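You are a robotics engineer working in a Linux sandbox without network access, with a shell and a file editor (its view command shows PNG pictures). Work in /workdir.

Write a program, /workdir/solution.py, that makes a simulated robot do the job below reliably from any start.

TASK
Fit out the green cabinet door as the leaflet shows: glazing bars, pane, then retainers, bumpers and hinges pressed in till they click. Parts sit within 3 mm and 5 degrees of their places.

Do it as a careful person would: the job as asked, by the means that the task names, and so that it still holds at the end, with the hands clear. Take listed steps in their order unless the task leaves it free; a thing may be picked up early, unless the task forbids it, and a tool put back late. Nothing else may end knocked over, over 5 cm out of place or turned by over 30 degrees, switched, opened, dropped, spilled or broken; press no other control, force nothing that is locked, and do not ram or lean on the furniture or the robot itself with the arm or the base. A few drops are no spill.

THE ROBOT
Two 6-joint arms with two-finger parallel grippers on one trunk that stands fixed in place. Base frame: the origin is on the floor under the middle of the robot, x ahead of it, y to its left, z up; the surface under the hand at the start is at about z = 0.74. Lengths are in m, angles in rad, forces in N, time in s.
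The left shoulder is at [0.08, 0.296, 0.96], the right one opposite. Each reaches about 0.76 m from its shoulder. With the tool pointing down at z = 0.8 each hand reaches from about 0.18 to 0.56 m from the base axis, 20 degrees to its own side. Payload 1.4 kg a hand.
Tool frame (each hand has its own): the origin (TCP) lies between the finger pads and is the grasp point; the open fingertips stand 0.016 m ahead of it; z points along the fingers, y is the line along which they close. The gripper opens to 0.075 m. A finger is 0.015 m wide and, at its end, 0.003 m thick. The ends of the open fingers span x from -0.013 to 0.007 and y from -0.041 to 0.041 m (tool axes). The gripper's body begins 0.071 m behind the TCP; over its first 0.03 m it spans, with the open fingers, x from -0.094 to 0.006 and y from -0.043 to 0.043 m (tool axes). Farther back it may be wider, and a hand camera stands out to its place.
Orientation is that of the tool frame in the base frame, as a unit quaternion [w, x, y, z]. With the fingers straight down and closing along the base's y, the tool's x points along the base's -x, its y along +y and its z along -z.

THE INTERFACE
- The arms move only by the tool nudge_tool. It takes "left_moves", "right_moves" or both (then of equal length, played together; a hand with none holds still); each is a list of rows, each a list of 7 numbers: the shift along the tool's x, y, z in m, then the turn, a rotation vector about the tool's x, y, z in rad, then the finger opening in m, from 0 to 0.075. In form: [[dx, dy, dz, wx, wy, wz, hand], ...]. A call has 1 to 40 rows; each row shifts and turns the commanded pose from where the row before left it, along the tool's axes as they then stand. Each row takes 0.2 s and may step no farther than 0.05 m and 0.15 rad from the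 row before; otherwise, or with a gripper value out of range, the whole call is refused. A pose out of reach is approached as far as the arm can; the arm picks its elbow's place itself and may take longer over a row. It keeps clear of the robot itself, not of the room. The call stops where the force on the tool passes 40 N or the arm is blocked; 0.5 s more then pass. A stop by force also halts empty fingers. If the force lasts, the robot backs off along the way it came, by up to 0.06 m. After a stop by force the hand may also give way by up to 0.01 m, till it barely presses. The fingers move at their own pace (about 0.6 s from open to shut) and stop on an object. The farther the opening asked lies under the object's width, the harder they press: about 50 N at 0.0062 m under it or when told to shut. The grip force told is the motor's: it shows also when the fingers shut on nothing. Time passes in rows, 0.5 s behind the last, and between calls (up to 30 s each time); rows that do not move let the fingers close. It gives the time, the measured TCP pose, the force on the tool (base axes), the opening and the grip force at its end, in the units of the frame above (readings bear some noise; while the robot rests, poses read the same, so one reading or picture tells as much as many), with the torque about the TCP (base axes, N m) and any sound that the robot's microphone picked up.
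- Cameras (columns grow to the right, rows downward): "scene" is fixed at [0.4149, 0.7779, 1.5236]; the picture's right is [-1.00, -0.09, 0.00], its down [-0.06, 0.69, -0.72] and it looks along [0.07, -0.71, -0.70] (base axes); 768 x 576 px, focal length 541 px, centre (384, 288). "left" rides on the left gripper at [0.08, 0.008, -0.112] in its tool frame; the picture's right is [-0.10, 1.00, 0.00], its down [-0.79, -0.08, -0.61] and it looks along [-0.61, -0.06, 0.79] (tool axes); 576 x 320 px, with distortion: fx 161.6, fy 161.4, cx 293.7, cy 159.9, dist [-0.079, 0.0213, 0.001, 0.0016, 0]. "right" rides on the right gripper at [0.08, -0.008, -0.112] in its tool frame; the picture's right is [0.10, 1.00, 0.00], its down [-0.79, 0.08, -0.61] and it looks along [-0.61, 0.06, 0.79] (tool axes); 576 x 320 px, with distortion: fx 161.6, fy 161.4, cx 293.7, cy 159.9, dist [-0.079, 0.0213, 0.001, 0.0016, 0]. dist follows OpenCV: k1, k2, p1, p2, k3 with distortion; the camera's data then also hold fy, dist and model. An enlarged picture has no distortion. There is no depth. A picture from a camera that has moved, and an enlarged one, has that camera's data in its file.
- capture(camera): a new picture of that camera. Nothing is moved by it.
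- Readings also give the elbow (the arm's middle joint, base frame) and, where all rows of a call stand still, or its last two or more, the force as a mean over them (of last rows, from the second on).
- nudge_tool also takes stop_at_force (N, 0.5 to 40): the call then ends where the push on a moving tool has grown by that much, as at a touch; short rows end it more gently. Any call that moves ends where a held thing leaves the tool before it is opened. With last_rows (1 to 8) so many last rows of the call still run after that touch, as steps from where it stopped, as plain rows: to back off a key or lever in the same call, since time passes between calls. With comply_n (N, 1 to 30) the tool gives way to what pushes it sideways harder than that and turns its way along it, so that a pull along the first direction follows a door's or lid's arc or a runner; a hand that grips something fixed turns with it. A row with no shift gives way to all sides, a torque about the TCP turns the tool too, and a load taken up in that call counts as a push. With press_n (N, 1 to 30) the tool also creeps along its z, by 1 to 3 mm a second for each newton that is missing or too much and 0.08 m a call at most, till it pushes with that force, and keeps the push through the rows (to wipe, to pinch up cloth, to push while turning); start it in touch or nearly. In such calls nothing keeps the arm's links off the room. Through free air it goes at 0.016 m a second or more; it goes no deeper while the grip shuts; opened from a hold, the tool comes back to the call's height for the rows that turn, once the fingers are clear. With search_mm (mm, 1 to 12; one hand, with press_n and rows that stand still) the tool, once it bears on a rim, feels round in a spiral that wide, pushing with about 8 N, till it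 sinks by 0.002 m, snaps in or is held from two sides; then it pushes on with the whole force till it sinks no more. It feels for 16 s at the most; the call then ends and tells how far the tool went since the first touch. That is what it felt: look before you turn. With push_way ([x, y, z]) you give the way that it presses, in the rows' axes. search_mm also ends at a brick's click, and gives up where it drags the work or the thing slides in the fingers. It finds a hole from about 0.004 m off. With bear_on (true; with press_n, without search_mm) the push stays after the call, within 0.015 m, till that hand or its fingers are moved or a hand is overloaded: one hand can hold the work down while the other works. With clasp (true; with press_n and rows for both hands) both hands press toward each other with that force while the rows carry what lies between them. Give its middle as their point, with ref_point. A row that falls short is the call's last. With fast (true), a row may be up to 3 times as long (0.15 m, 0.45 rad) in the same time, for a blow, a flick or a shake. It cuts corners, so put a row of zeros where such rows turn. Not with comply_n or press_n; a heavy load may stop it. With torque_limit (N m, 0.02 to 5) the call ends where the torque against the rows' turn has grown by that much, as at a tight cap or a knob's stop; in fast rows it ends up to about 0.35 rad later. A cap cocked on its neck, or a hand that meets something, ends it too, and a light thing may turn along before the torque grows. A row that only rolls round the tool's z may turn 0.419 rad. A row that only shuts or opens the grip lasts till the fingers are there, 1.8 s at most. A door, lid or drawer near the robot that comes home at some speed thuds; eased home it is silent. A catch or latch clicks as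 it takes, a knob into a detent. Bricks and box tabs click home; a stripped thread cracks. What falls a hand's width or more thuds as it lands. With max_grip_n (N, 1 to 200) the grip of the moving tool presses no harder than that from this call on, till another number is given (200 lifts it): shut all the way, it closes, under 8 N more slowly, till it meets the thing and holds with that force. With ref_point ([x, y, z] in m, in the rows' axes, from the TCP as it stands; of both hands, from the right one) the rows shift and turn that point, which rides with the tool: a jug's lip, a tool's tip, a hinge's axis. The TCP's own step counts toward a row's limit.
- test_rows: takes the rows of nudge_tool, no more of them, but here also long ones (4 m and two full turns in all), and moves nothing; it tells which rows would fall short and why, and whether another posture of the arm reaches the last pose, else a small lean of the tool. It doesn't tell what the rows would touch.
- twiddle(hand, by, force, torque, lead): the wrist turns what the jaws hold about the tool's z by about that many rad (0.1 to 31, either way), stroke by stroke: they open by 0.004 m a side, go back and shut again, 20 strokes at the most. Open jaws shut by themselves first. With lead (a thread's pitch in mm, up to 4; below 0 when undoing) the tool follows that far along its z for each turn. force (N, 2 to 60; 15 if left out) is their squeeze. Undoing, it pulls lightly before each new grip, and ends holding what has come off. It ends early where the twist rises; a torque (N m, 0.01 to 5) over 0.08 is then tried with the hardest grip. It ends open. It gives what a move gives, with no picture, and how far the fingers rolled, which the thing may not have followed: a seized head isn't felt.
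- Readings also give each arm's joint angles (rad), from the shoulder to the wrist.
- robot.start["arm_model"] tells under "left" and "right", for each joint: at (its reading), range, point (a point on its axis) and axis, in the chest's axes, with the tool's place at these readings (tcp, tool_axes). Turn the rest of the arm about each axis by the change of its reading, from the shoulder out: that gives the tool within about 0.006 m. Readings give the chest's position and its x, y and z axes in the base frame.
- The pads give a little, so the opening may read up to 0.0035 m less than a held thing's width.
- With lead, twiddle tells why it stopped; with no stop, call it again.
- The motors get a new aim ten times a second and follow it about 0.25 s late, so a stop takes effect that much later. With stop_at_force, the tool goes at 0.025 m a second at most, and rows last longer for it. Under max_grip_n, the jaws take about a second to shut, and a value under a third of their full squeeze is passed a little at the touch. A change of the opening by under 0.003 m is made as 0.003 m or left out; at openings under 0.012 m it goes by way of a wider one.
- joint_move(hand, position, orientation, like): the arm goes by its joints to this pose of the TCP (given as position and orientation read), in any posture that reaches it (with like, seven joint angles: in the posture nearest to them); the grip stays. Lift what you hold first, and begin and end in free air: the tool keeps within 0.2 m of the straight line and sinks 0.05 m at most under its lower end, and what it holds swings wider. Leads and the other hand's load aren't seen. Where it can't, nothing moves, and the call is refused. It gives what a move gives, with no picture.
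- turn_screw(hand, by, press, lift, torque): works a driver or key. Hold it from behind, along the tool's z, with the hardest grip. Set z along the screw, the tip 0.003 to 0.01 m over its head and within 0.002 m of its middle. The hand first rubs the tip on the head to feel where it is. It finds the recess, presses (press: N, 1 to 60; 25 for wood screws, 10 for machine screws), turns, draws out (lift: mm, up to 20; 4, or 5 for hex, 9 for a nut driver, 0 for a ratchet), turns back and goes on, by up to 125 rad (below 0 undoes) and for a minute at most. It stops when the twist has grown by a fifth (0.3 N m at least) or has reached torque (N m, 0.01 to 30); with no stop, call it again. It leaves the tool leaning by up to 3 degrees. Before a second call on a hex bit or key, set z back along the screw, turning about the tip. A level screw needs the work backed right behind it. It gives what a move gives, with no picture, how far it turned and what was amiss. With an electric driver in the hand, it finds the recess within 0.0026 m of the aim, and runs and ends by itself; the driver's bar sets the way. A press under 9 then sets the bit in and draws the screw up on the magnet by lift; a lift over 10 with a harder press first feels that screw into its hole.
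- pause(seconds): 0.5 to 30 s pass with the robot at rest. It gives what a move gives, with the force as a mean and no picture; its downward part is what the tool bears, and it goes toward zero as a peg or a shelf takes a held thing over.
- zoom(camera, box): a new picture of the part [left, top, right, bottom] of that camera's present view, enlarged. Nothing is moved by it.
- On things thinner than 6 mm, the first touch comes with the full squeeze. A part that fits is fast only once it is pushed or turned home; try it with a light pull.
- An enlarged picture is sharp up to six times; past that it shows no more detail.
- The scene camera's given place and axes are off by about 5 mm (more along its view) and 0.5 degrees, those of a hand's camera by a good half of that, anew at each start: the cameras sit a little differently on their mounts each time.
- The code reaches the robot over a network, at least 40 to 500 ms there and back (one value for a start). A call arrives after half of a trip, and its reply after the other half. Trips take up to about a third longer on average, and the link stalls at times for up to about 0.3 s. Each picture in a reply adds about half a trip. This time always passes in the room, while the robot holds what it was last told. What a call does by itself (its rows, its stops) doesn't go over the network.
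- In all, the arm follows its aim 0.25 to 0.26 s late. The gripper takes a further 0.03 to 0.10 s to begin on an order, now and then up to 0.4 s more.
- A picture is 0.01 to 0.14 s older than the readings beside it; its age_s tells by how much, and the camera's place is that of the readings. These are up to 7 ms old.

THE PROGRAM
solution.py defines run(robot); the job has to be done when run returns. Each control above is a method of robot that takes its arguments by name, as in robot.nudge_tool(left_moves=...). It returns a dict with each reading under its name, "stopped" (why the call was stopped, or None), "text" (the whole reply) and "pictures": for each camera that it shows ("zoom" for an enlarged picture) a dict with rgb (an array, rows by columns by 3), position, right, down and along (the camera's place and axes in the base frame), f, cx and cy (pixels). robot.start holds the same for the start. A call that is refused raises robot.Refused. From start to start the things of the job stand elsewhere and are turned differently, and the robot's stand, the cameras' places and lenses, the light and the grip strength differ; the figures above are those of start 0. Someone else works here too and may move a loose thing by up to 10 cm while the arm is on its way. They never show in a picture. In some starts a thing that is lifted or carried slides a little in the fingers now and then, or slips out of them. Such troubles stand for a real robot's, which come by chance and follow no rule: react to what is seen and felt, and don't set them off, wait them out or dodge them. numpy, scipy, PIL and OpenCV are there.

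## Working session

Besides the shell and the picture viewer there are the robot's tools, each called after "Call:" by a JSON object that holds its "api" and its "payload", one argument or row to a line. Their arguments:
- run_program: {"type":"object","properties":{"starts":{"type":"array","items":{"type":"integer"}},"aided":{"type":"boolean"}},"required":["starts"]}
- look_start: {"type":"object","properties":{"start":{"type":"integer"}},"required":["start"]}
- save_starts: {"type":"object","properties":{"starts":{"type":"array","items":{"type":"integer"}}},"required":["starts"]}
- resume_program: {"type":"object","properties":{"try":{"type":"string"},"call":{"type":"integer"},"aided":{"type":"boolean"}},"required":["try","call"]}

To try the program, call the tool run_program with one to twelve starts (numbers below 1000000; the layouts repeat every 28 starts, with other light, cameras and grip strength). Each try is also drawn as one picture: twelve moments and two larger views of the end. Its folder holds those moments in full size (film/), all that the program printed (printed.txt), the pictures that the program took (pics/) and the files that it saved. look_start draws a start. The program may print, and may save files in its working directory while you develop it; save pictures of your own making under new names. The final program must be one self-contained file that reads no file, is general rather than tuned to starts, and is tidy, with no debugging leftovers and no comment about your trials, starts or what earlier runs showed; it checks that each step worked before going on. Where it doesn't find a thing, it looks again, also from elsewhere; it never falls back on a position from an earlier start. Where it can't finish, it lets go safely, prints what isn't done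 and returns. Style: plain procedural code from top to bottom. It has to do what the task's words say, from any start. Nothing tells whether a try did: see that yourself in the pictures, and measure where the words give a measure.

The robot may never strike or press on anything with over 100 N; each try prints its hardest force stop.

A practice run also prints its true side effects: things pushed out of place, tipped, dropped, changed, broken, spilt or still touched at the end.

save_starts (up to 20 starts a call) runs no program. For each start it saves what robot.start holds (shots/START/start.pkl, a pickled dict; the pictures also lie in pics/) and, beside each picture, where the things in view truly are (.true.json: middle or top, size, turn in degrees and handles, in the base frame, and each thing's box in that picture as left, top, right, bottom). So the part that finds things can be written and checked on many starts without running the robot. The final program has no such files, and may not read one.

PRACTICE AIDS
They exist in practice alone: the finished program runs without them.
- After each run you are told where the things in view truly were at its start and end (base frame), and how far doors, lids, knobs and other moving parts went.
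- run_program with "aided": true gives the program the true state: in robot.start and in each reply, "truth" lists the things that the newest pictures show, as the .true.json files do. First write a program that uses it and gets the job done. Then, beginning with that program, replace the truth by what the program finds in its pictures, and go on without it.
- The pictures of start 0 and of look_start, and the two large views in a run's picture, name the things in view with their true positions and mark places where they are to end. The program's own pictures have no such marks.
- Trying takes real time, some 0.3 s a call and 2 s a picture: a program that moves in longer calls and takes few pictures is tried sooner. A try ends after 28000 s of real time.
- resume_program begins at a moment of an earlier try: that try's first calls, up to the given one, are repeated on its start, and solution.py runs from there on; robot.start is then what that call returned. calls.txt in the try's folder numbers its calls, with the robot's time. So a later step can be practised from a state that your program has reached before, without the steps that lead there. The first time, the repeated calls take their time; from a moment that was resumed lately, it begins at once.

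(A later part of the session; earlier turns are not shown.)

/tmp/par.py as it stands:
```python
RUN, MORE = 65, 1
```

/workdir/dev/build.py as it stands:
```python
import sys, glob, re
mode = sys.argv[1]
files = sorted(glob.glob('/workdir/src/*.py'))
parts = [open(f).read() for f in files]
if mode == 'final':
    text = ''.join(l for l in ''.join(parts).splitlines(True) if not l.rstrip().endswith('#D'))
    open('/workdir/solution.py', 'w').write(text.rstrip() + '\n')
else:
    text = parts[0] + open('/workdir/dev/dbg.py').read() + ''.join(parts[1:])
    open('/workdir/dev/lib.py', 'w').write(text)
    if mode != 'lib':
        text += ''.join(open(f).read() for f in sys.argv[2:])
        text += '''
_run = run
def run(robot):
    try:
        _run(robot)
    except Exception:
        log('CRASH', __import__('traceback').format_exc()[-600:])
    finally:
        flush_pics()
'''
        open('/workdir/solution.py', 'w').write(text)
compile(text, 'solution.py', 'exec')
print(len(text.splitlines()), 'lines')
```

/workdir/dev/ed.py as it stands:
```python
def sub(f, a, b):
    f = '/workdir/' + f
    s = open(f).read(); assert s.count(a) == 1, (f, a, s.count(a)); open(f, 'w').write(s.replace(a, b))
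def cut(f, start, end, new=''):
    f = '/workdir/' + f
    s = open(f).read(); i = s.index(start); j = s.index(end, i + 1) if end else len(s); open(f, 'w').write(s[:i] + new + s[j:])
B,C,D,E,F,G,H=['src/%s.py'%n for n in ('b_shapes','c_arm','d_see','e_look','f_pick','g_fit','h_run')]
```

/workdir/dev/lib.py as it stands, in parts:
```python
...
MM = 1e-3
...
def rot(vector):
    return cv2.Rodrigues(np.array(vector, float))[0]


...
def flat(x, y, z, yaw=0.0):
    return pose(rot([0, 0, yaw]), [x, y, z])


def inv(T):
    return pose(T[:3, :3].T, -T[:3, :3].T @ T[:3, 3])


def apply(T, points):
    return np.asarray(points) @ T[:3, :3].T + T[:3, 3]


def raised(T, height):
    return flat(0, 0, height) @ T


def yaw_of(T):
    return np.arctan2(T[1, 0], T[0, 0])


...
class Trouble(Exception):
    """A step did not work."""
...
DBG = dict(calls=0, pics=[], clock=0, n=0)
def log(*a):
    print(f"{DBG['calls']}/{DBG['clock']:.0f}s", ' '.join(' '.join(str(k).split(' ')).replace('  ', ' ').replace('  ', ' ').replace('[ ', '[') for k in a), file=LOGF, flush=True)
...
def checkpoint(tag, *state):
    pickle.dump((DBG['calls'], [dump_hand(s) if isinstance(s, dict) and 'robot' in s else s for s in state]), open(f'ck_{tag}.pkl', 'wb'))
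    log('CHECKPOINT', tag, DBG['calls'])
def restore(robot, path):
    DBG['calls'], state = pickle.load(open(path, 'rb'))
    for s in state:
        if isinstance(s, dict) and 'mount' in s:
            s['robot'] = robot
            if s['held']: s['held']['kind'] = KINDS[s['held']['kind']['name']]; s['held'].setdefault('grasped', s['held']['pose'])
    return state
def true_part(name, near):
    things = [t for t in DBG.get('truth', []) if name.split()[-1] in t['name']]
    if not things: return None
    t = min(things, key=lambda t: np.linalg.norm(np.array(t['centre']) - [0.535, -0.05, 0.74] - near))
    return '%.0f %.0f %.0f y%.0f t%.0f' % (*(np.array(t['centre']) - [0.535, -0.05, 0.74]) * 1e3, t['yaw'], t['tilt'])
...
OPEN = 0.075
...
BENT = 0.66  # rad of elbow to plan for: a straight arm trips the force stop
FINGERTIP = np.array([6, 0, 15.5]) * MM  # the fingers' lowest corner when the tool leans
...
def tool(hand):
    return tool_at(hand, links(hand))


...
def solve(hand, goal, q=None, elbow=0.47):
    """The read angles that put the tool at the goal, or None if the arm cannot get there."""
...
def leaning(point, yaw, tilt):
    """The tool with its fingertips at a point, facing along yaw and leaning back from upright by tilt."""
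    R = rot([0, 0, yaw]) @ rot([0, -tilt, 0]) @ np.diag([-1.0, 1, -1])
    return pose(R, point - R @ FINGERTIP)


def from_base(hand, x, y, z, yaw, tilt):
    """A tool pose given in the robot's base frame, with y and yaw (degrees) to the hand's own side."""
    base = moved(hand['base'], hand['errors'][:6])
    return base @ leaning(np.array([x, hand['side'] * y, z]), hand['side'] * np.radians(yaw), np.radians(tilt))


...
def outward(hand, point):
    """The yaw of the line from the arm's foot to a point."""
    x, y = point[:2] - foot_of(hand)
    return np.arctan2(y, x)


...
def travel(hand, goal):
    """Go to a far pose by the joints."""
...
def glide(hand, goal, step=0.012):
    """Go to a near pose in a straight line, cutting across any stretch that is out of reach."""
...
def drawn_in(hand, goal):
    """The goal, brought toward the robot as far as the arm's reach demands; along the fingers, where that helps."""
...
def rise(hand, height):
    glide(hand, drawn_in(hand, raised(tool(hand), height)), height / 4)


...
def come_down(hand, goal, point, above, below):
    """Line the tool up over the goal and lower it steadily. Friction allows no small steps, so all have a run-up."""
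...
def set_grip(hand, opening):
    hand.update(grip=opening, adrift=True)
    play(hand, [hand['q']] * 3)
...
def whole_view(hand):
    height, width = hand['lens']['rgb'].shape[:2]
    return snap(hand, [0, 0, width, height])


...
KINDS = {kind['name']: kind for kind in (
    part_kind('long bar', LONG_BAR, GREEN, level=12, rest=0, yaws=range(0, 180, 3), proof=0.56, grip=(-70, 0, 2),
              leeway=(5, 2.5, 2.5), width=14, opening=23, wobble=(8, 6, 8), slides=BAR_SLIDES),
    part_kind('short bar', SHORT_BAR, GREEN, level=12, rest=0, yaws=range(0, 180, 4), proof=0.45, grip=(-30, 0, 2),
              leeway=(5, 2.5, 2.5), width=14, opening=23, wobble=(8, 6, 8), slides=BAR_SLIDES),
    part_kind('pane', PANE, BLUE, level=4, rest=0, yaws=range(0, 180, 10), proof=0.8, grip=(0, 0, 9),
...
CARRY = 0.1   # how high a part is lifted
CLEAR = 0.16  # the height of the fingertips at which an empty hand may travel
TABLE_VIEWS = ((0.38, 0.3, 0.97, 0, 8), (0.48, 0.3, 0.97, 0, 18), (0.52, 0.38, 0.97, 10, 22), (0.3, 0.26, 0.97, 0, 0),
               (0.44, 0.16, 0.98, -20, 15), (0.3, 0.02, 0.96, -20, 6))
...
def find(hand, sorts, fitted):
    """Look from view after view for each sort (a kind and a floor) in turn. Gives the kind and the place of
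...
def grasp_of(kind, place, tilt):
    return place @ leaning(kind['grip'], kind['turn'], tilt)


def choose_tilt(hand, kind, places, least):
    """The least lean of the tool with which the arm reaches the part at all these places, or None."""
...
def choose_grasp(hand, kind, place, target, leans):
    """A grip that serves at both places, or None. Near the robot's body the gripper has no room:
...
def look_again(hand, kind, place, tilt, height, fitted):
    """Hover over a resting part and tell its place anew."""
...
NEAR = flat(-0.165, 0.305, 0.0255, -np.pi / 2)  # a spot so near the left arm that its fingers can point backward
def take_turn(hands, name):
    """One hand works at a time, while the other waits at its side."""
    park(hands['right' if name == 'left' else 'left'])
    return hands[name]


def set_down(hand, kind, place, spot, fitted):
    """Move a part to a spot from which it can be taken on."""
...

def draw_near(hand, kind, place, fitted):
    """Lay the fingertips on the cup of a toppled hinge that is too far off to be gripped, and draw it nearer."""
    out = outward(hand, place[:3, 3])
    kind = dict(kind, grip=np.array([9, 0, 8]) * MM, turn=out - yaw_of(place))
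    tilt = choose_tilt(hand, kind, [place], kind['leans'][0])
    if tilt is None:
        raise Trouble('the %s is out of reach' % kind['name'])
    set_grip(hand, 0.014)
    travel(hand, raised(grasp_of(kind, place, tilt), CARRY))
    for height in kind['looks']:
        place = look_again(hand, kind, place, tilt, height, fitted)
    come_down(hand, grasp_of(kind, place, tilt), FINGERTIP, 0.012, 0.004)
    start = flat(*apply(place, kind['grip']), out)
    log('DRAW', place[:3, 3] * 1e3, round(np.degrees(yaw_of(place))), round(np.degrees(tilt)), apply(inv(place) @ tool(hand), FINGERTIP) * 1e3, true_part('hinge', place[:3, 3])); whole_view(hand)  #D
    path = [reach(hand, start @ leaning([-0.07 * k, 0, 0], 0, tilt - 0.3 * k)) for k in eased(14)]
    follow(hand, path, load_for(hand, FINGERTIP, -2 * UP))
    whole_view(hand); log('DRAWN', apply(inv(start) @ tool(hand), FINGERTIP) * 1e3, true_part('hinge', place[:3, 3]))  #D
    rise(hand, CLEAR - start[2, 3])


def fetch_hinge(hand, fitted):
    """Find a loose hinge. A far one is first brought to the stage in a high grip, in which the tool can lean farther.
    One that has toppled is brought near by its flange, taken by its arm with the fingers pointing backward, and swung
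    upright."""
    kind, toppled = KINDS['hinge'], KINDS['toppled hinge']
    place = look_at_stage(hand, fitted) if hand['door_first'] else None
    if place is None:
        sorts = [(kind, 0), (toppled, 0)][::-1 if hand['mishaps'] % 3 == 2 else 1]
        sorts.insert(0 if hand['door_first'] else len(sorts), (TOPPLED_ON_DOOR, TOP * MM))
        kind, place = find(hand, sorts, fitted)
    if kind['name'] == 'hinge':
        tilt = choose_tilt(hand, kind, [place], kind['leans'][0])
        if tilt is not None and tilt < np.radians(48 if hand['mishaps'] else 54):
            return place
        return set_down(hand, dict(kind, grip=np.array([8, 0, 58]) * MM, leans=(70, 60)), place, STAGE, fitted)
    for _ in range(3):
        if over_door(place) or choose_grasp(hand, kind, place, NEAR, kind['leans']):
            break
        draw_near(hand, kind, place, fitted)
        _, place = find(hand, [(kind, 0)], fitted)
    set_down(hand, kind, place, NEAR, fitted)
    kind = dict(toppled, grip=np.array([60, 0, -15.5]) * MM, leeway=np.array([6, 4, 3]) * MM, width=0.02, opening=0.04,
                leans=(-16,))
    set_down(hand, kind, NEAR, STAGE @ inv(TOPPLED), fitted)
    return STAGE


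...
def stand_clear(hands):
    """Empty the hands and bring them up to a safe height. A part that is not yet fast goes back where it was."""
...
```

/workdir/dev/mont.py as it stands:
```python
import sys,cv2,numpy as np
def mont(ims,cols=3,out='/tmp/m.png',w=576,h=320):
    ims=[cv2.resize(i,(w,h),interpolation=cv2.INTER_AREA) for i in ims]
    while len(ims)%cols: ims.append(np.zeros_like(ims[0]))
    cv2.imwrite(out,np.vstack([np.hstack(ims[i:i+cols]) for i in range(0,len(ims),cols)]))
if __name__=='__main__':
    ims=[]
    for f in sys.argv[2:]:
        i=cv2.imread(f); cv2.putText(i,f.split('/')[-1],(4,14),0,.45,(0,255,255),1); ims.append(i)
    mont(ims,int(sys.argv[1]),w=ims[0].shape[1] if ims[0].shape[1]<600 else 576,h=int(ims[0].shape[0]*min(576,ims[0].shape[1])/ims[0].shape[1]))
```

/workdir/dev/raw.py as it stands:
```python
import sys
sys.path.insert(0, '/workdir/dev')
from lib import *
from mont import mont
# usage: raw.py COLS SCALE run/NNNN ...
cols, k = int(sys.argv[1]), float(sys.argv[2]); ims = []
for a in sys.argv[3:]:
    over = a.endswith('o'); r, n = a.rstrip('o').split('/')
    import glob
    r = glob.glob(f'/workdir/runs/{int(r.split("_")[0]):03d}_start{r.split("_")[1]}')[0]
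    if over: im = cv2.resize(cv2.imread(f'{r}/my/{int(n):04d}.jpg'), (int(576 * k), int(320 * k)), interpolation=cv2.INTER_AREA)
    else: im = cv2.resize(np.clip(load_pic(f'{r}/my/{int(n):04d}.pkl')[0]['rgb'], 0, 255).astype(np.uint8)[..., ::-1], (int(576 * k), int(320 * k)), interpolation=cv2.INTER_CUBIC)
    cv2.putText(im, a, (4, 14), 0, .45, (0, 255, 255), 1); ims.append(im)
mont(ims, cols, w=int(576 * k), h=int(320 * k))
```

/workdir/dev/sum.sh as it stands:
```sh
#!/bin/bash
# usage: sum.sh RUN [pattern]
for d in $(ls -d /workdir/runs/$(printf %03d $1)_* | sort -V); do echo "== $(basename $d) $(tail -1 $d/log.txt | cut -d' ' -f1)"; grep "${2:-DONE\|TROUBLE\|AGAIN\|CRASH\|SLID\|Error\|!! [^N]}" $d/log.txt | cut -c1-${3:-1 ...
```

Call:
{"api": "run_program", "payload": {
  "starts": [149,154,24,150],
  "aided": true
}}

```text
start 149: the program ran to its end; ended at 177 s after 112 calls; force stops 0; side effects: none; picture: runs/076_start149/film.png
truly, at the start (base frame, m): long glazing bar middle [0.508, 0.186, 0.746], turned -6.0 degrees; short glazing bar middle [0.502, 0.243, 0.746], turned -83.0 degrees; short glazing bar middle [0.505, 0.287, 0.746], turned -90.0 degrees; clear pane middle [0.532, -0.401, 0.757], turned 16.0 degrees; glass retainer middle [0.448, 0.393, 0.758], turned -77.0 degrees; glass retainer middle [0.499, 0.404, 0.758], turned -77.0 degrees; glass retainer middle [0.55, 0.416, 0.758], turned -77.0 degrees; glass retainer middle [0.459, 0.346, 0.758], turned -77.0 degrees; stem bumper middle [0.509, 0.357, 0.757], turned -77.0 degrees; stem bumper middle [0.56, 0.369, 0.757], turned -77.0 degrees; cup hinge middle [0.634, 0.258, 0.78], turned -97.0 degrees; cup hinge middle [0.696, 0.376, 0.78], turned -110.0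 degrees; green door frame middle [0.535, -0.05, 0.751], turned -90.0 degrees; fittings block middle [0.504, 0.381, 0.748], turned -77.0 degrees
truly, at the end (base frame, m): long glazing bar middle [0.508, 0.186, 0.746], turned -6.0 degrees; short glazing bar middle [0.502, 0.243, 0.746], turned -83.0 degrees; short glazing bar middle [0.505, 0.287, 0.746], turned -90.0 degrees; clear pane middle [0.532, -0.401, 0.757], turned 16.0 degrees; glass retainer middle [0.46, 0.398, 0.758], turned -80.0 degrees; glass retainer middle [0.511, 0.407, 0.758], turned -80.0 degrees; glass retainer middle [0.562, 0.415, 0.758], turned -71.0 degrees; glass retainer middle [0.468, 0.351, 0.758], turned -80.0 degrees; stem bumper middle [0.519, 0.36, 0.757], turned -80.0 degrees; stem bumper middle [0.57, 0.369, 0.757], turned -80.0 degrees; cup hinge middle [0.669, 0.211, 0.758], turned -155.0 degrees; cup hinge middle [0.431, 0.017, 0.802], turned -90.0 degrees; fittings block middle [0.515, 0.383, 0.748], turned -80.0 degrees

start 154: the program ran to its end; ended at 173 s after 106 calls; force stops 0; side effects: none; picture: runs/076_start154/film.png
truly, at the start (base frame, m): long glazing bar middle [0.471, 0.196, 0.746], turned 2.0 degrees; short glazing bar middle [0.554, 0.238, 0.746], turned -93.0 degrees; short glazing bar middle [0.476, 0.288, 0.746], turned -96.0 degrees; clear pane middle [0.645, -0.394, 0.757], turned -29.0 degrees; glass retainer middle [0.458, 0.429, 0.758], turned -106.0 degrees; glass retainer middle [0.508, 0.415, 0.758], turned -106.0 degrees; glass retainer middle [0.558, 0.401, 0.758], turned -106.0 degrees; glass retainer middle [0.445, 0.383, 0.758], turned -106.0 degrees; stem bumper middle [0.495, 0.369, 0.757], turned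 -106.0 degrees; stem bumper middle [0.545, 0.354, 0.757], turned -106.0 degrees; cup hinge middle [0.691, 0.283, 0.78], turned -93.0 degrees; cup hinge middle [0.647, 0.398, 0.78], turned -71.0 degrees; fittings block middle [0.501, 0.392, 0.748], turned -106.0 degrees; green door frame middle [0.535, -0.05, 0.751], turned -90.0 degrees
truly, at the end (base frame, m): long glazing bar middle [0.471, 0.196, 0.746], turned 2.0 degrees; short glazing bar middle [0.554, 0.238, 0.746], turned -93.0 degrees; short glazing bar middle [0.476, 0.288, 0.746], turned -96.0 degrees; clear pane middle [0.645, -0.394, 0.757], turned -29.0 degrees; glass retainer middle [0.451, 0.437, 0.758], turned -110.0 degrees; glass retainer middle [0.5, 0.419, 0.758], turned -110.0 degrees; glass retainer middle [0.548, 0.401, 0.758], turned -110.0 degrees; glass retainer middle [0.434, 0.393, 0.758], turned -110.0 degrees; stem bumper middle [0.483, 0.375, 0.757], turned -111.0 degrees; stem bumper middle [0.531, 0.356, 0.757], turned -121.0 degrees; cup hinge middle [0.686, 0.303, 0.78], turned -108.0 degrees; cup hinge middle [0.647, 0.398, 0.78], turned -71.0 degrees; fittings block middle [0.491, 0.397, 0.748], turned -110.0 degrees

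start 24: the program ran to its end; ended at 235 s after 124 calls; force stops 0; side effects: none; picture: runs/076_start24/film.png
truly, at the start (base frame, m): long glazing bar middle [0.474, 0.202, 0.746], turned 2.0 degrees; short glazing bar middle [0.461, 0.257, 0.746], turned -88.0 degrees; short glazing bar middle [0.495, 0.289, 0.746], turned -90.0 degrees; clear pane middle [0.455, -0.368, 0.757], turned 19.0 degrees; glass retainer middle [0.403, 0.393, 0.758], turned -79.0 degrees; glass retainer middle [0.454, 0.402, 0.758], turned -79.0 degrees; glass retainer middle [0.505, 0.412, 0.758], turned -79.0 degrees; glass retainer middle [0.412, 0.345, 0.758], turned -79.0 degrees; stem bumper middle [0.463, 0.355, 0.757], turned -79.0 degrees; stem bumper middle [0.514, 0.365, 0.757], turned -79.0 degrees; cup hinge middle [0.646, 0.26, 0.78], turned -104.0 degrees; cup hinge middle [0.725, 0.263, 0.78], turned -126.0 degrees; green door frame middle [0.535, -0.05, 0.751], turned -90.0 degrees; fittings block middle [0.458, 0.379, 0.748], turned -79.0 degrees
truly, at the end (base frame, m): long glazing bar middle [0.474, 0.202, 0.746], turned 2.0 degrees; short glazing bar middle [0.461, 0.257, 0.746], turned -88.0 degrees; short glazing bar middle [0.495, 0.289, 0.746], turned -90.0 degrees; clear pane middle [0.455, -0.368, 0.757], turned 19.0 degrees; glass retainer middle [0.403, 0.393, 0.758], turned -79.0 degrees; glass retainer middle [0.454, 0.402, 0.758], turned -79.0 degrees; glass retainer middle [0.505, 0.412, 0.758], turned -79.0 degrees; glass retainer middle [0.412, 0.345, 0.758], turned -79.0 degrees; stem bumper middle [0.463, 0.355, 0.757], turned -79.0 degrees; stem bumper middle [0.514, 0.365, 0.757], turned -79.0 degrees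; cup hinge middle [0.646, 0.26, 0.78], turned -104.0 degrees; cup hinge middle [0.725, 0.263, 0.78], turned -126.0 degrees; fittings block middle [0.458, 0.379, 0.748], turned -79.0 degrees

start 150: the program ran to its end; ended at 403 s after 285 calls; force stops 0; side effects: none; picture: runs/076_start150/film.png
truly, at the start (base frame, m): long glazing bar middle [0.493, 0.182, 0.746], turned -3.0 degrees; short glazing bar middle [0.604, 0.236, 0.746], turned -94.0 degrees; short glazing bar middle [0.517, 0.291, 0.746], turned -96.0 degrees; clear pane middle [0.465, -0.407, 0.757], turned -1.0 degrees; glass retainer middle [0.388, 0.431, 0.758], turned -107.0 degrees; glass retainer middle [0.438, 0.416, 0.758], turned -107.0 degrees; glass retainer middle [0.488, 0.401, 0.758], turned -107.0 degrees; glass retainer middle [0.374, 0.386, 0.758], turned -107.0 degrees; stem bumper middle [0.424, 0.37, 0.757], turned -107.0 degrees; stem bumper middle [0.474, 0.355, 0.757], turned -107.0 degrees; cup hinge middle [0.726, 0.227, 0.78], turned -107.0 degrees; cup hinge middle [0.594, 0.411, 0.78], turned -72.0 degrees; fittings block middle [0.431, 0.393, 0.748], turned -107.0 degrees; green door frame middle [0.535, -0.05, 0.751], turned -90.0 degrees
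truly, at the end (base frame, m): long glazing bar middle [0.496, 0.183, 0.746], turned 7.0 degrees; short glazing bar middle [0.554, 0.219, 0.746], turned -93.0 degrees; short glazing bar middle [0.521, 0.291, 0.746], turned -96.0 degrees; clear pane middle [0.465, -0.407, 0.757], turned -1.0 degrees; glass retainer middle [0.388, 0.432, 0.758], turned -107.0 degrees; glass retainer middle [0.438, 0.416, 0.758], turned -107.0 degrees; glass retainer middle [0.488, 0.401, 0.758], turned -107.0 degrees; glass retainer middle [0.374, 0.386, 0.758], turned -107.0 degrees; stem bumper middle [0.424, 0.37, 0.757], turned -107.0 degrees; cup hinge middle [0.383, 0.212, 0.762], turned -168.0 degrees; cup hinge middle [0.594, 0.412, 0.78], turned -70.0 degrees; fittings block middle [0.431, 0.393, 0.748], turned -107.0 degrees
```

```bash
cd /workdir; dev/sum.sh 76 "HARNESS\|DROPPED\|DRAW\|TROUBLE\|RESULT\|PICK\|CRASH\|STAGED\|!! [^N]" 170
```

```text
== 076_start24 121/226s
32/55s HARNESS the hinge is out of reach
46/77s PICK left toppled hinge [-75.1 312.3 24.7] yaw 0 tilt 29
50/86s TROUBLE the toppled hinge is no longer where it was ['111 310 40 y-104 t0', '190 313 40 y-126 t0']
66/113s PICK left toppled hinge [-73.7 312.3 24.4] yaw 0 tilt 29
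70/122s TROUBLE the toppled hinge is no longer where it was ['111 310 40 y-104 t0', '190 313 40 y-126 t0']
96/177s DRAW [112.9 360.6 26.1] -104 36 [9. -0.7 3.7] 111 310 40 y-104 t0
99/182s DRAWN [-78.9 -0.2 -13.4] 111 310 40 y-104 t0
121/226s TROUBLE the toppled hinge is no longer where it was ['111 310 40 y-104 t0', '190 313 40 y-126 t0']
== 076_start149 110/171s
33/47s PICK left hinge [156.6 430.3 -0. ] yaw -21 tilt 74
65/94s HARNESS the fingers would not settle round the hinge
84/126s PICK left hinge [156.4 427.2 0. ] yaw -21 tilt 70
109/169s STAGED [-105. 70. 22.] -104 67 62 y-90 t0
110/171s RESULT [-105. 70. 22.] -104 67 62 y-90 t0
== 076_start150 280/392s
30/41s PICK left hinge [190.3 280.2 0.2] yaw -16 tilt 74
64/89s DROPPED 0.15 -26 140 319 40 y-118 t0
65/89s PICK left hinge [140. 319. 0.] yaw -28 tilt 74
85/119s DROPPED 0.14 -36 171 293 17 y-143 t94
93/126s PICK left toppled hinge [148.1 328.3 25.4] yaw -54 tilt 57
139/193s STAGED [-165. 305. 25.5] -164 257 23 y-179 t81
141/195s PICK left toppled hinge [-165. 305. 25.5] yaw -90 tilt -16
178/248s TROUBLE the fingers would not settle round the toppled hinge ['-164 257 23 y-179 t81', '59 462 40 y-70 t0']
190/264s PICK left toppled hinge [-166.4 301.9 25.4] yaw -86 tilt 29
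219/303s STAGED [-165. 305. 25.5] -162 263 23 y-178 t82
221/305s PICK left toppled hinge [-165. 305. 25.5] yaw -90 tilt -16
253/351s TROUBLE the fingers would not settle round the toppled hinge ['-162 263 23 y-178 t82', '59 462 40 y-70 t0']
265/367s PICK left toppled hinge [-165. 307.2 25.8] yaw -85 tilt 29
280/392s  !! stopped in row 5 (left hand): the held thing left the tool; the commanded pose is now the measured one []
280/392s TROUBLE a part slipped out of the left hand ['-152 262 22 y-168 t83', '59 462 40 y-70 t0']
== 076_start154 105/169s
30/47s PICK left hinge [156.3 336.9 0.3] yaw -3 tilt 74
53/86s DROPPED 0.16 -18 151 353 40 y-108 t0
54/86s PICK left hinge [151. 353. 0.] yaw -18 tilt 74
86/134s HARNESS the fingers would not settle round the hinge
105/169s RESULT [149.8 356.6 0.2] 151 353 40 y-108 t0
```

```bash
cd /workdir; cat > dev/e38.py <<'E'

_fit_part = fit_part
def hinges():
    return [true_part('hinge', np.array(t['centre']) - [0.535, -0.05, 0.74]) for t in DBG['truth'] if 'hinge' in t['name']]
def topple(hand, place, rng, fitted):
    kind = dict(KINDS['hinge'], grip=np.array([8, 0, 58]) * MM, leans=(68,))
    y, yaw = rng.uniform(0.33, 0.46), -rng.uniform(0.25, 1.0)
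    for x in np.arange(0.21, 0.05, -0.01):
        spot = flat(x, y, 0, yaw)
        k = dict(kind, grip=np.array([-22, 0, 72]) * MM, turn=-yaw * 0.6)
        end = spot @ flat(0.06, 0, -0.008)
        tilt = choose_tilt(hand, k, [spot, end], 29)
        if choose_grasp(hand, kind, place, spot, (68,)) and tilt is not None: break
    set_down(hand, kind, place, spot, fitted)
    glide(hand, drawn_in(hand, raised(grasp_of(k, spot @ flat(-0.015, 0, 0), tilt), 0.05)))
    set_grip(hand, 0.0)
    glide(hand, grasp_of(k, spot, tilt))
    glide(hand, grasp_of(k, end, tilt))
    set_grip(hand, 0.03)
    rise(hand, 0.1)
    travel(hand, from_base(hand, *TABLE_VIEWS[2])); whole_view(hand)
    log('DROPPED', spot[:2, 3] * 1e3, round(np.degrees(yaw)), hinges())
def fit_part(hands, name, kind, target, fitted):
    hand = hands['left']
    if len(fitted) == 11:
        rng = np.random.default_rng(int(abs(hand['q'][0]) * 1e9))
        stand_clear(hands); take_turn(hands, 'left'); hand.update(mishaps=0, door_first=False, clicked=False)
        place = fetch_hinge(hand, fitted)
        for trial in range(3):
            try:
                topple(hand, place, rng, fitted)
            except Trouble as t:
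                log('HARNESS', t, hinges()); break
            checkpoint('toppled%d' % trial, *hands.values(), fitted)
            hand['door_first'] = True
            for k in range(4):
                try:
                    hand['mishaps'] = k + 1; stand_clear(hands)
                    place = fetch_hinge(hand, fitted)
                    log('RESULT', place[:3, 3] * 1e3, hinges()); break
                except Trouble as t:
                    log('TROUBLE', t, hinges())
            else:
                raise Trouble('test over')
        global fetch
        _fetch = fetch
        def fetch(h, *a):
            h['door_first'] = True
            return _fetch(h, *a)
    return _fit_part(hands, name, kind, target, fitted)
E
python3 dev/build.py dev dev/e38.py
```

```text
1793 lines
```

Call:
{"api": "run_program", "payload": {
  "starts": [155,156,157],
  "aided": true
}}

```text
start 155: the program ran to its end; ended at 1278 s after 742 calls; force stops 1, the hardest at 40 N; side effects: none; picture: runs/077_start155/film.png
truly, at the start (base frame, m): long glazing bar middle [0.596, 0.166, 0.746], turned 4.0 degrees; short glazing bar middle [0.425, 0.256, 0.746], turned -90.0 degrees; short glazing bar middle [0.482, 0.306, 0.746], turned -94.0 degrees; clear pane middle [0.511, -0.365, 0.757], turned 10.0 degrees; glass retainer middle [0.431, 0.414, 0.758], turned -92.0 degrees; glass retainer middle [0.483, 0.413, 0.758], turned -92.0 degrees; glass retainer middle [0.535, 0.411, 0.758], turned -92.0 degrees; glass retainer middle [0.429, 0.366, 0.758], turned -92.0 degrees; stem bumper middle [0.481, 0.365, 0.757], turned -92.0 degrees; stem bumper middle [0.533, 0.363, 0.757], turned -92.0 degrees; cup hinge middle [0.65, 0.274,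 0.78], turned -87.0 degrees; cup hinge middle [0.614, 0.395, 0.78], turned -114.0 degrees; green door frame middle [0.535, -0.05, 0.751], turned -90.0 degrees; fittings block middle [0.482, 0.389, 0.748], turned -92.0 degrees
truly, at the end (base frame, m): long glazing bar middle [0.535, -0.049, 0.751], turned -90.0 degrees; short glazing bar middle [0.535, -0.09, 0.751], turned -90.0 degrees; short glazing bar middle [0.535, -0.008, 0.751], turned -90.0 degrees; clear pane middle [0.535, -0.049, 0.774], turned 90.0 degrees; glass retainer middle [0.621, -0.05, 0.765], turned -141.0 degrees; glass retainer middle [0.534, 0.087, 0.765], turned -132.0 degrees; glass retainer middle [0.447, -0.049, 0.765], turned -146.0 degrees; glass retainer middle [0.534, -0.187, 0.765], turned -147.0 degrees; stem bumper middle [0.429, -0.204, 0.763], turned -153.0 degrees; stem bumper middle [0.429, 0.106, 0.763], turned -127.0 degrees; cup hinge middle [0.642, 0.06, 0.79], turned -90.0 degrees; cup hinge middle [0.641, -0.16, 0.79], turned -90.0 degrees; fittings block middle [0.478, 0.388, 0.748], turned -92.0 degrees

start 156: the program ran to its end; ended at 1234 s after 774 calls; force stops 0; side effects: none; picture: runs/077_start156/film.png
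truly, at the start (base frame, m): long glazing bar middle [0.534, 0.185, 0.746], turned -6.0 degrees; short glazing bar middle [0.496, 0.246, 0.746], turned -81.0 degrees; short glazing bar middle [0.478, 0.299, 0.746], turned -93.0 degrees; clear pane middle [0.588, -0.392, 0.757], turned -17.0 degrees; glass retainer middle [0.371, 0.402, 0.758], turned -63.0 degrees; glass retainer middle [0.417, 0.425, 0.758], turned -63.0 degrees; glass retainer middle [0.464, 0.448, 0.758], turned -63.0 degrees; glass retainer middle [0.392, 0.359, 0.758], turned -63.0 degrees; stem bumper middle [0.439, 0.382, 0.757], turned -63.0 degrees; stem bumper middle [0.485, 0.405, 0.757], turned -63.0 degrees; cup hinge middle [0.732, 0.331, 0.78], turned -96.0 degrees; fittings block middle [0.428, 0.403, 0.748], turned -63.0 degrees; green door frame middle [0.535, -0.05, 0.751], turned -90.0 degrees
truly, at the end (base frame, m): long glazing bar middle [0.534, -0.051, 0.751], turned -90.0 degrees; short glazing bar middle [0.534, -0.009, 0.751], turned -90.0 degrees; short glazing bar middle [0.534, -0.092, 0.751], turned -90.0 degrees; clear pane middle [0.534, -0.051, 0.774], turned 90.0 degrees; glass retainer middle [0.535, -0.187, 0.765], turned -128.0 degrees; glass retainer middle [0.534, 0.087, 0.765], turned -108.0 degrees; glass retainer middle [0.448, -0.05, 0.765], turned -125.0 degrees; glass retainer middle [0.622, -0.05, 0.765], turned -105.0 degrees; stem bumper middle [0.43, -0.205, 0.763], turned -127.0 degrees; stem bumper middle [0.429, 0.105, 0.763], turned -105.0 degrees; cup hinge middle [0.642, -0.16, 0.79], turned -90.0 degrees; cup hinge middle [0.771, 0.286, 0.757], turned -164.0 degrees; fittings block middle [0.425, 0.403, 0.748], turned -63.0 degrees
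Stopped: test over. Not done: hinge.

start 157: the program ran to its end; ended at 1019 s after 690 calls; force stops 0; side effects: none; picture: runs/077_start157/film.png
truly, at the start (base frame, m): long glazing bar middle [0.545, 0.184, 0.746], turned 5.0 degrees; short glazing bar middle [0.502, 0.25, 0.746], turned -88.0 degrees; short glazing bar middle [0.478, 0.302, 0.746], turned -104.0 degrees; clear pane middle [0.609, -0.37, 0.757], turned -14.0 degrees; glass retainer middle [0.321, 0.417, 0.758], turned -90.0 degrees; glass retainer middle [0.373, 0.417, 0.758], turned -90.0 degrees; glass retainer middle [0.425, 0.418, 0.758], turned -90.0 degrees; glass retainer middle [0.321, 0.369, 0.758], turned -90.0 degrees; stem bumper middle [0.373, 0.369, 0.757], turned -90.0 degrees; stem bumper middle [0.425, 0.37, 0.757], turned -90.0 degrees; cup hinge middle [0.658, 0.267, 0.78], turned -81.0 degrees; cup hinge middle [0.499, 0.416, 0.78], turned -104.0 degrees; green door frame middle [0.535, -0.05, 0.751], turned -90.0 degrees; fittings block middle [0.373, 0.393, 0.748], turned -90.0 degrees
truly, at the end (base frame, m): long glazing bar middle [0.535, -0.051, 0.751], turned -90.0 degrees; short glazing bar middle [0.535, -0.009, 0.751], turned -90.0 degrees; short glazing bar middle [0.536, -0.091, 0.751], turned -90.0 degrees; clear pane middle [0.535, -0.051, 0.774], turned 90.0 degrees; glass retainer middle [0.622, -0.05, 0.765], turned -166.0 degrees; glass retainer middle [0.534, 0.087, 0.765], turned -134.0 degrees; glass retainer middle [0.448, -0.05, 0.765], turned -151.0 degrees; glass retainer middle [0.535, -0.187, 0.765], turned 180.0 degrees; stem bumper middle [0.431, -0.206, 0.763], turned -157.0 degrees; stem bumper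 middle [0.429, 0.104, 0.763], turned -129.0 degrees; cup hinge middle [0.642, 0.06, 0.79], turned -90.0 degrees; cup hinge middle [0.643, -0.16, 0.79], turned -90.0 degrees; fittings block middle [0.368, 0.394, 0.748], turned -91.0 degrees
```

```bash
cd /workdir; for s in 155 156 157; do echo "== $s"; awk '/done11/{p=1} p' runs/077_start$s/log.txt | grep "HARNESS\|DROPPED\|DRAW\|TROUBLE\|RESULT\|PICK\|CRASH\|STAGE LOOK\|!! [^N]" | cut -c1-170; done
```

```text
== 155
606/1021s PICK left hinge [116.8 327.7 0.3] yaw 3 tilt 70
645/1097s DROPPED [180. 458.] -35 ['183 457 40 y-125 t0', '106 -110 50 y-90 t0']
647/1101s STAGE LOOK 0.12 11 [-84.8 62.3 22.2] 106 -110 50 y-90 t0
658/1118s PICK left hinge [184.8 460. 0.1] yaw -36 tilt 72
695/1185s RESULT [-105. 70. 22.] ['-106 67 62 y-90 t0', '106 -110 50 y-90 t0']
697/1185s PICK left hinge [-105. 70. 22.] yaw 0 tilt 71
702/1200s HARNESS the hinge is no longer where it was ['-106 67 62 y-90 t0', '106 -110 50 y-90 t0']
706/1211s STAGE LOOK 0.77 74 [-105.6 67.4 22.6] -106 67 62 y-90 t0
707/1211s PICK left hinge [-105.6 67.4 22.6] yaw 0 tilt 47
== 156
606/932s PICK left hinge [196.5 384.6 0.2] yaw -4 tilt 73
645/1002s DROPPED [190. 403.8] -43 ['107 -110 50 y-90 t0', '248 364 17 y-125 t94']
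647/1005s STAGE LOOK 0.38 30 [-65.7 89. 22.3] 107 -110 50 y-90 t0
659/1024s TROUBLE the hinge is out of reach ['107 -110 50 y-90 t0', '248 364 17 y-125 t94']
661/1029s STAGE LOOK 0.36 28 [-65.7 88.7 22.4] 248 364 17 y-125 t94
684/1071s DRAW [217.1 389.9 26.2] -35 57 [10.6 0.9 8.1] 248 364 17 y-125 t94
687/1075s DRAWN [-88.5 -0.1 -25.5] 236 336 17 y-164 t94
703/1103s TROUBLE the toppled hinge is no longer where it was ['236 336 17 y-164 t94']
707/1112s STAGE LOOK 0.35 28 [-65.7 89.2 22.2] 236 336 17 y-164 t94
737/1164s TROUBLE the toppled hinge is no longer where it was ['236 336 17 y-164 t94']
741/1172s STAGE LOOK 0.35 25 [-65.7 89.1 22.4] 236 336 17 y-164 t94
771/1224s TROUBLE the toppled hinge is no longer where it was ['236 336 17 y-164 t94']
771/1224s CRASH Traceback (most recent call last):
== 157
564/810s PICK left hinge [121.1 321.1 0.2] yaw 9 tilt 74
602/880s DROPPED [130. 409.1] -57 ['131 409 40 y-147 t0', '108 -110 50 y-90 t0']
604/883s STAGE LOOK 0.38 28 [-65.6 88.1 22.4] 108 -110 50 y-90 t0
615/897s PICK left hinge [128.7 411.5 0.2] yaw -58 tilt 75
644/946s RESULT [-105. 70. 22.] ['-108 70 62 y-89 t0', '108 -110 50 y-90 t0']
646/946s PICK left hinge [-105. 70. 22.] yaw 0 tilt 75
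651/953s HARNESS the hinge is no longer where it was ['-108 70 62 y-89 t0', '108 -110 50 y-90 t0']
655/963s STAGE LOOK 0.7 69 [-107.4 71.5 22.4] -108 70 62 y-89 t0
656/963s PICK left hinge [-107.4 71.5 22.4] yaw 0 tilt 46
```

```bash
cd /workdir; awk '/done11/{p=1} p' runs/077_start156/log.txt | awk '/^6[5-9]|^70/' | grep -v "  door\|cand" | cut -c1-150 | tail -42; python3 dev/build.py lib; ls runs/077_start156/my | grep pkl | awk '$1>"0670" && $1<"0706"' | tr '\n' ' '
```

```text
679/1061s  part 0.5 113 [217.4 390.6 26.4] [3.8 1.5 1.2 25.4 1.2 -5.8] 0.29
681/1064s  part 0.56 92 [217.1 389.9 26.2] [0.2 -0.8 -0.1 11.1 9.1 13.4] 0.46
684/1071s DRAW [217.1 389.9 26.2] -35 57 [10.6 0.9 8.1] 248 364 17 y-125 t94
687/1075s DRAWN [-88.5 -0.1 -25.5] 236 336 17 y-164 t94
691/1082s  part 0.36 20 [-24.1 698.9 25.3] [-0.3 -3.1 -0.2 1.4 -0.1 49. ] 0.07
693/1085s  part 0.0 0 [183.5 -151.3 25.5] [0. 0. 0. 0. -0. -0.] 0.0
693/1085s  part 0.0 0 [183.5 -125.3 25.5] [0. 0. 0. 0. -0. -0.] 0.0
693/1085s  part 0.33 10 [188.7 -58.8 25.7] [1.5 -0.7 0.2 -160.7 -0.1 -14.3] 0.15
693/1085s  part 0.5 9 [186.6 -88.1 25.9] [2.9 -0.7 0.4 -178.  0.1 -4.3] 0.39
693/1085s  part 0.29 10 [184.2 -32.9 25.5] [-0.4 0.7 -0. -37.8 0.1 -24.9] 0.06
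693/1085s  part 0.33 10 [100.7 678.3 25.9] [2.1 -2.5 0.4 -102.1 -0.2 39.7] 0.1
695/1088s  part 0.7 28 [228.4 380.8 25.5] [3. -0.5 0. 96.2 0. 24.2] 0.47
695/1088s  part 0.59 41 [201.1 352.4 26.3] [4.2 -2.4 0.8 -143.7 0. 53.3] 0.34
695/1088s  part 0.39 22 [205.4 393.6 25.4] [-0.3 -1.1 -0.1 85.3 -0.1 20.2] 0.15
695/1088s  part 0.16 10 [146.8 681.4 25.5] [0. -0.5 0. -5.4 0. 41.2] -0.0
695/1088s  part 0.3 18 [187.7 783.2 25.7] [1.9 -0. 0.2 -12. -0.2 -28.5] 0.27
695/1088s  part 0.35 17 [166.5 837.7 25.7] [2. 0.1 0.2 13.5 -0.3 25.8] 0.12
701/1101s  part 0.67 113 [231.1 379.9 25.6] [1.3 2.5 0.1 92.3 0.3 13.6] 0.25
703/1103s  part 0.62 109 [232.6 378.9 24.6] [1.3 1.3 -1. 115.1 1.2 -15.6] 0.2
703/1103s TROUBLE the toppled hinge is no longer where it was ['236 336 17 y-164 t94']
707/1112s  part 0.0 0 [-108.2 56.1 21.4] [-4.9 4.9 -0.6 -0.1 -0.4 47.3] 0.0
707/1112s  part 0.14 11 [-115.3 56.1 21.4] [-10.3 6.1 -0.6 -0.2 -0.3 14.8] 0.12
707/1112s  part 0.08 7 [-109.6 46.9 22. ] [-5.3 -1.6 -0. 0. -0.3 -28.1] 0.0
707/1112s  part 0.0 0 [-93.4 75.9 22. ] [9.4 9. -0. -0.1 0.1 9. ] 0.0
707/1112s  part 0.0 0 [-98.3 73.3 22. ] [6.7 3.3 -0. -0.1 0.1 7.3] 0.0
707/1112s  part 0.0 0 [-101.1 71.8 22. ] [4.2 0.6 0. -0. 0.1 5.3] 0.0
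707/1112s  part 0.0 0 [-99.8 92.7 22. ] [4.2 4.1 -0. -0.1 0.1 3.9] 0.0
707/1112s  part 0.0 0 [-99.4 92.9 22. ] [5.6 2.9 0. -0. 0.1 6.1] 0.0
707/1112s  part 0.0 0 [-100.3 92.5 22. ] [5.2 1. -0. -0. 0.1 6.2] 0.0
707/1112s  part 0.0 0 [-72.7 40.7 22.6] [9.7 -6.8 0.6 -0. 0.1 26.9] 0.0
707/1112s  part 0.2 17 [-65.8 45.6 22.4] [14.2 -4.4 0.4 0.1 -0. -1.7] 0.06
707/1112s  part 0.11 10 [-73.3 55.9 21.9] [8.2 3.6 -0.1 -0.1 0.2 -9. ] 0.09
707/1112s  part 0.0 0 [-82.4 70.3 21.9] [-2.4 -0.4 -0.1 0. -0.1 3.5] 0.0
707/1112s  part 0.26 20 [-65.8 64.4 22.5] [14.2 -5.6 0.5 0. 0.1 -0.7] 0.04
707/1112s  part 0.05 4 [-71.9 75.8 22. ] [9.4 3.1 -0. -0.1 0.1 20.9] 0.04
707/1112s  part 0.13 9 [-72.7 90.9 22.1] [6.7 3. 0.1 -0.1 0.1 -9.9] 0.06
707/1112s  part 0.35 28 [-65.7 89.2 22.2] [14.3 -0.8 0.2 -0.1 0. 1.8] 0.18
707/1112s  part 0.11 7 [-67.8 88.8 22.4] [11.3 -4.7 0.4 0.1 0.1 2.5] 0.04
707/1112s STAGE LOOK 0.35 28 [-65.7 89.2 22.2] 236 336 17 y-164 t94
709/1114s  part 0.0 0 [-30.2 -93.6 47.5] [4.1 4.1 0. 128.9 -0.1 -0.2] 0.0
709/1114s  part 0.17 9 [-64.7 -66.2 48.1] [-2.1 -2.  0.6 -210.8 -0.3 -59.6] 0.05
709/1114s  part 0.0 0 [-34.1 139.4 47.5] [0.5 -1.7 -0. -7.2 -0. -4.7] 0.0
1734 lines
0671.pkl 0673.pkl 0679.pkl 0681.pkl 0685.pkl 0687.pkl 0691.pkl 0693.pkl 0695.pkl 0701.pkl 0703.pkl 
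```

```bash
cd /workdir; python3 dev/raw.py 3 1.0 77_156/679o 77_156/681o 77_156/685 77_156/687 77_156/701o 77_156/703o
```

```text
(no output)
```

View /tmp/m.png

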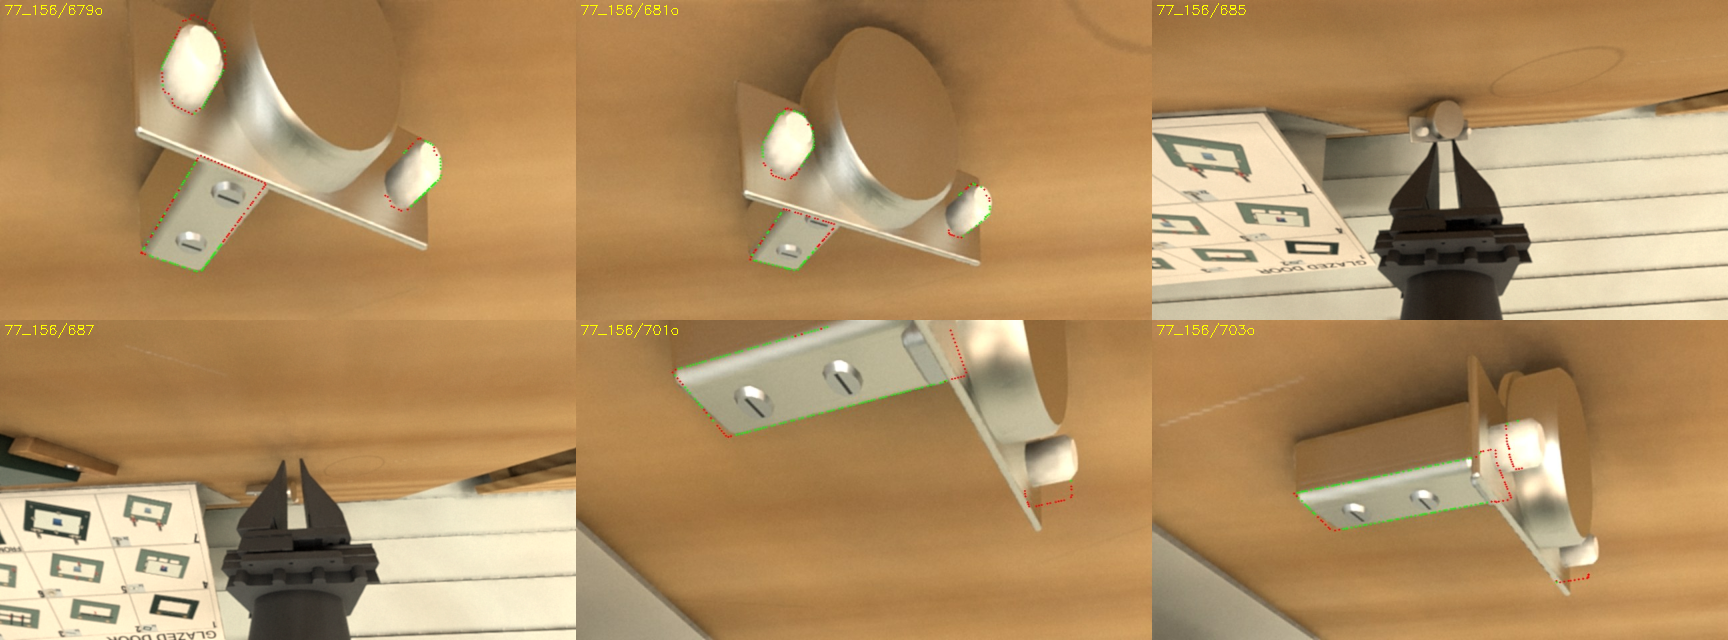

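```bash
cd /workdir; PYTHONPATH=dev python3 - <<'E'
from ed import *
cut(H,'def draw_near(','def fetch_hinge(','''def draw_near(hand, kind, place, fitted):
    """Pinch the near side of a toppled hinge that is too far off for its proper grip, and draw it toward the arm."""
    out = outward(hand, place[:3, 3])
    turn = out - yaw_of(place)
    kind = dict(kind, grip=rot([0, 0, turn]) @ [8, -13.7 * np.sin(turn), -4.5] * MM, turn=turn)
    tilt = choose_tilt(hand, kind, [place], kind['leans'][0])
    if tilt is None:
        raise Trouble('the %s is out of reach' % kind['name'])
    set_grip(hand, OPEN)
    travel(hand, raised(grasp_of(kind, place, tilt), CARRY))
    for height in kind['looks']:
        place = look_again(hand, kind, place, tilt, height, fitted)
    come_down(hand, grasp_of(kind, place, tilt), FINGERTIP, 0.02, 0.0005)
    start = flat(*apply(place, kind['grip']), out)
    log('DRAW', place[:3, 3] * 1e3, round(np.degrees(yaw_of(place))), round(np.degrees(tilt)), apply(inv(start) @ tool(hand), FINGERTIP) * 1e3, true_part('hinge', place[:3, 3])); whole_view(hand)  #D
    set_grip(hand, 0.0)
    whole_view(hand); log('DRAW shut', hand['width'], true_part('hinge', place[:3, 3]))  #D
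    glide(hand, start @ leaning([-0.08, 0, 0.015], 0, tilt - 0.26), 0.008)
    whole_view(hand); log('DRAWN', hand['width'], true_part('hinge', place[:3, 3])); DBG.get('hook', id)((start, tilt))  #D
    set_grip(hand, OPEN)
    rise(hand, CLEAR - start[2, 3])


''')
E
cat > dev/e39.py <<'E'

def hinges():
    return [true_part('hinge', np.array(t['centre']) - [0.535, -0.05, 0.74]) for t in DBG['truth'] if 'hinge' in t['name'] and t['centre'][1] > 0.1]
def truth_place():
    t = [t for t in DBG['truth'] if 'hinge' in t['name'] and t['centre'][1] > 0.1][0]
    c = np.array(t['centre']) - [0.535, -0.05, 0.74]
    return flat(c[0], c[1], 0.0255, np.radians(t['yaw'] + 90)) @ flat(-0.0395, 0, 0)
def run(robot):
    left, right, fitted = restore(robot, '/workdir/runs/077_start156/ck_toppled0.pkl')
    hands = DBG['hands'] = dict(left=left, right=right); hand = left; DBG['part'] = 'hinge'
    rng = np.random.default_rng(SEED)
    kind = KINDS['toppled hinge']
    def hook(a):
        if hand['width'] < 0.005: return
        out = yaw_of(a[0]); now = yaw_of(truth_place())
        want = np.clip(out - rng.uniform(0.2, 1.3) - now, -0.7, 0.9)
        y = rng.uniform(0.33, 0.45)
        for x in np.arange(0.21, 0.05, -0.005):
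            goal = leaning(np.array([x, y, 0.024]), out + want, np.radians(61))
            if solve(hand, goal, elbow=BENT) is not None: break
        glide(hand, raised(goal, 0.02)); glide(hand, goal)
        log('HARNESS put', round(x, 3), round(y, 3), round(np.degrees(want)))
    DBG['hook'] = hook
    for trial in range(TRIALS):
        try:
            stand_clear(hands)
            _, place = find(hand, [(kind, 0)], fitted)
            log('FOUND', place[:2, 3] * 1e3, round(np.degrees(yaw_of(place))), 'true', truth_place()[:2, 3] * 1e3, round(np.degrees(yaw_of(truth_place()))), bool(choose_grasp(hand, kind, place, NEAR, kind['leans'])))
            draw_near(hand, kind, place, fitted)
        except Trouble as t:
            log('TROUBLE', t, hinges())
E
echo "SEED, TRIALS = 1, 6" > /tmp/par.py; python3 dev/build.py dev dev/e39.py /tmp/par.py; grep "CHECKPOINT toppled0" runs/077_start156/log.txt; sed -n 644,648p runs/077_start156/calls.txt | cut -c1-150
```

```text
1778 lines
645/1002s CHECKPOINT toppled0 645
644 1001.7 s nudge_tool
645 1002.0 s zoom
646 1005.1 s nudge_tool
647 1005.3 s zoom
648 1008.2 s nudge_tool
```

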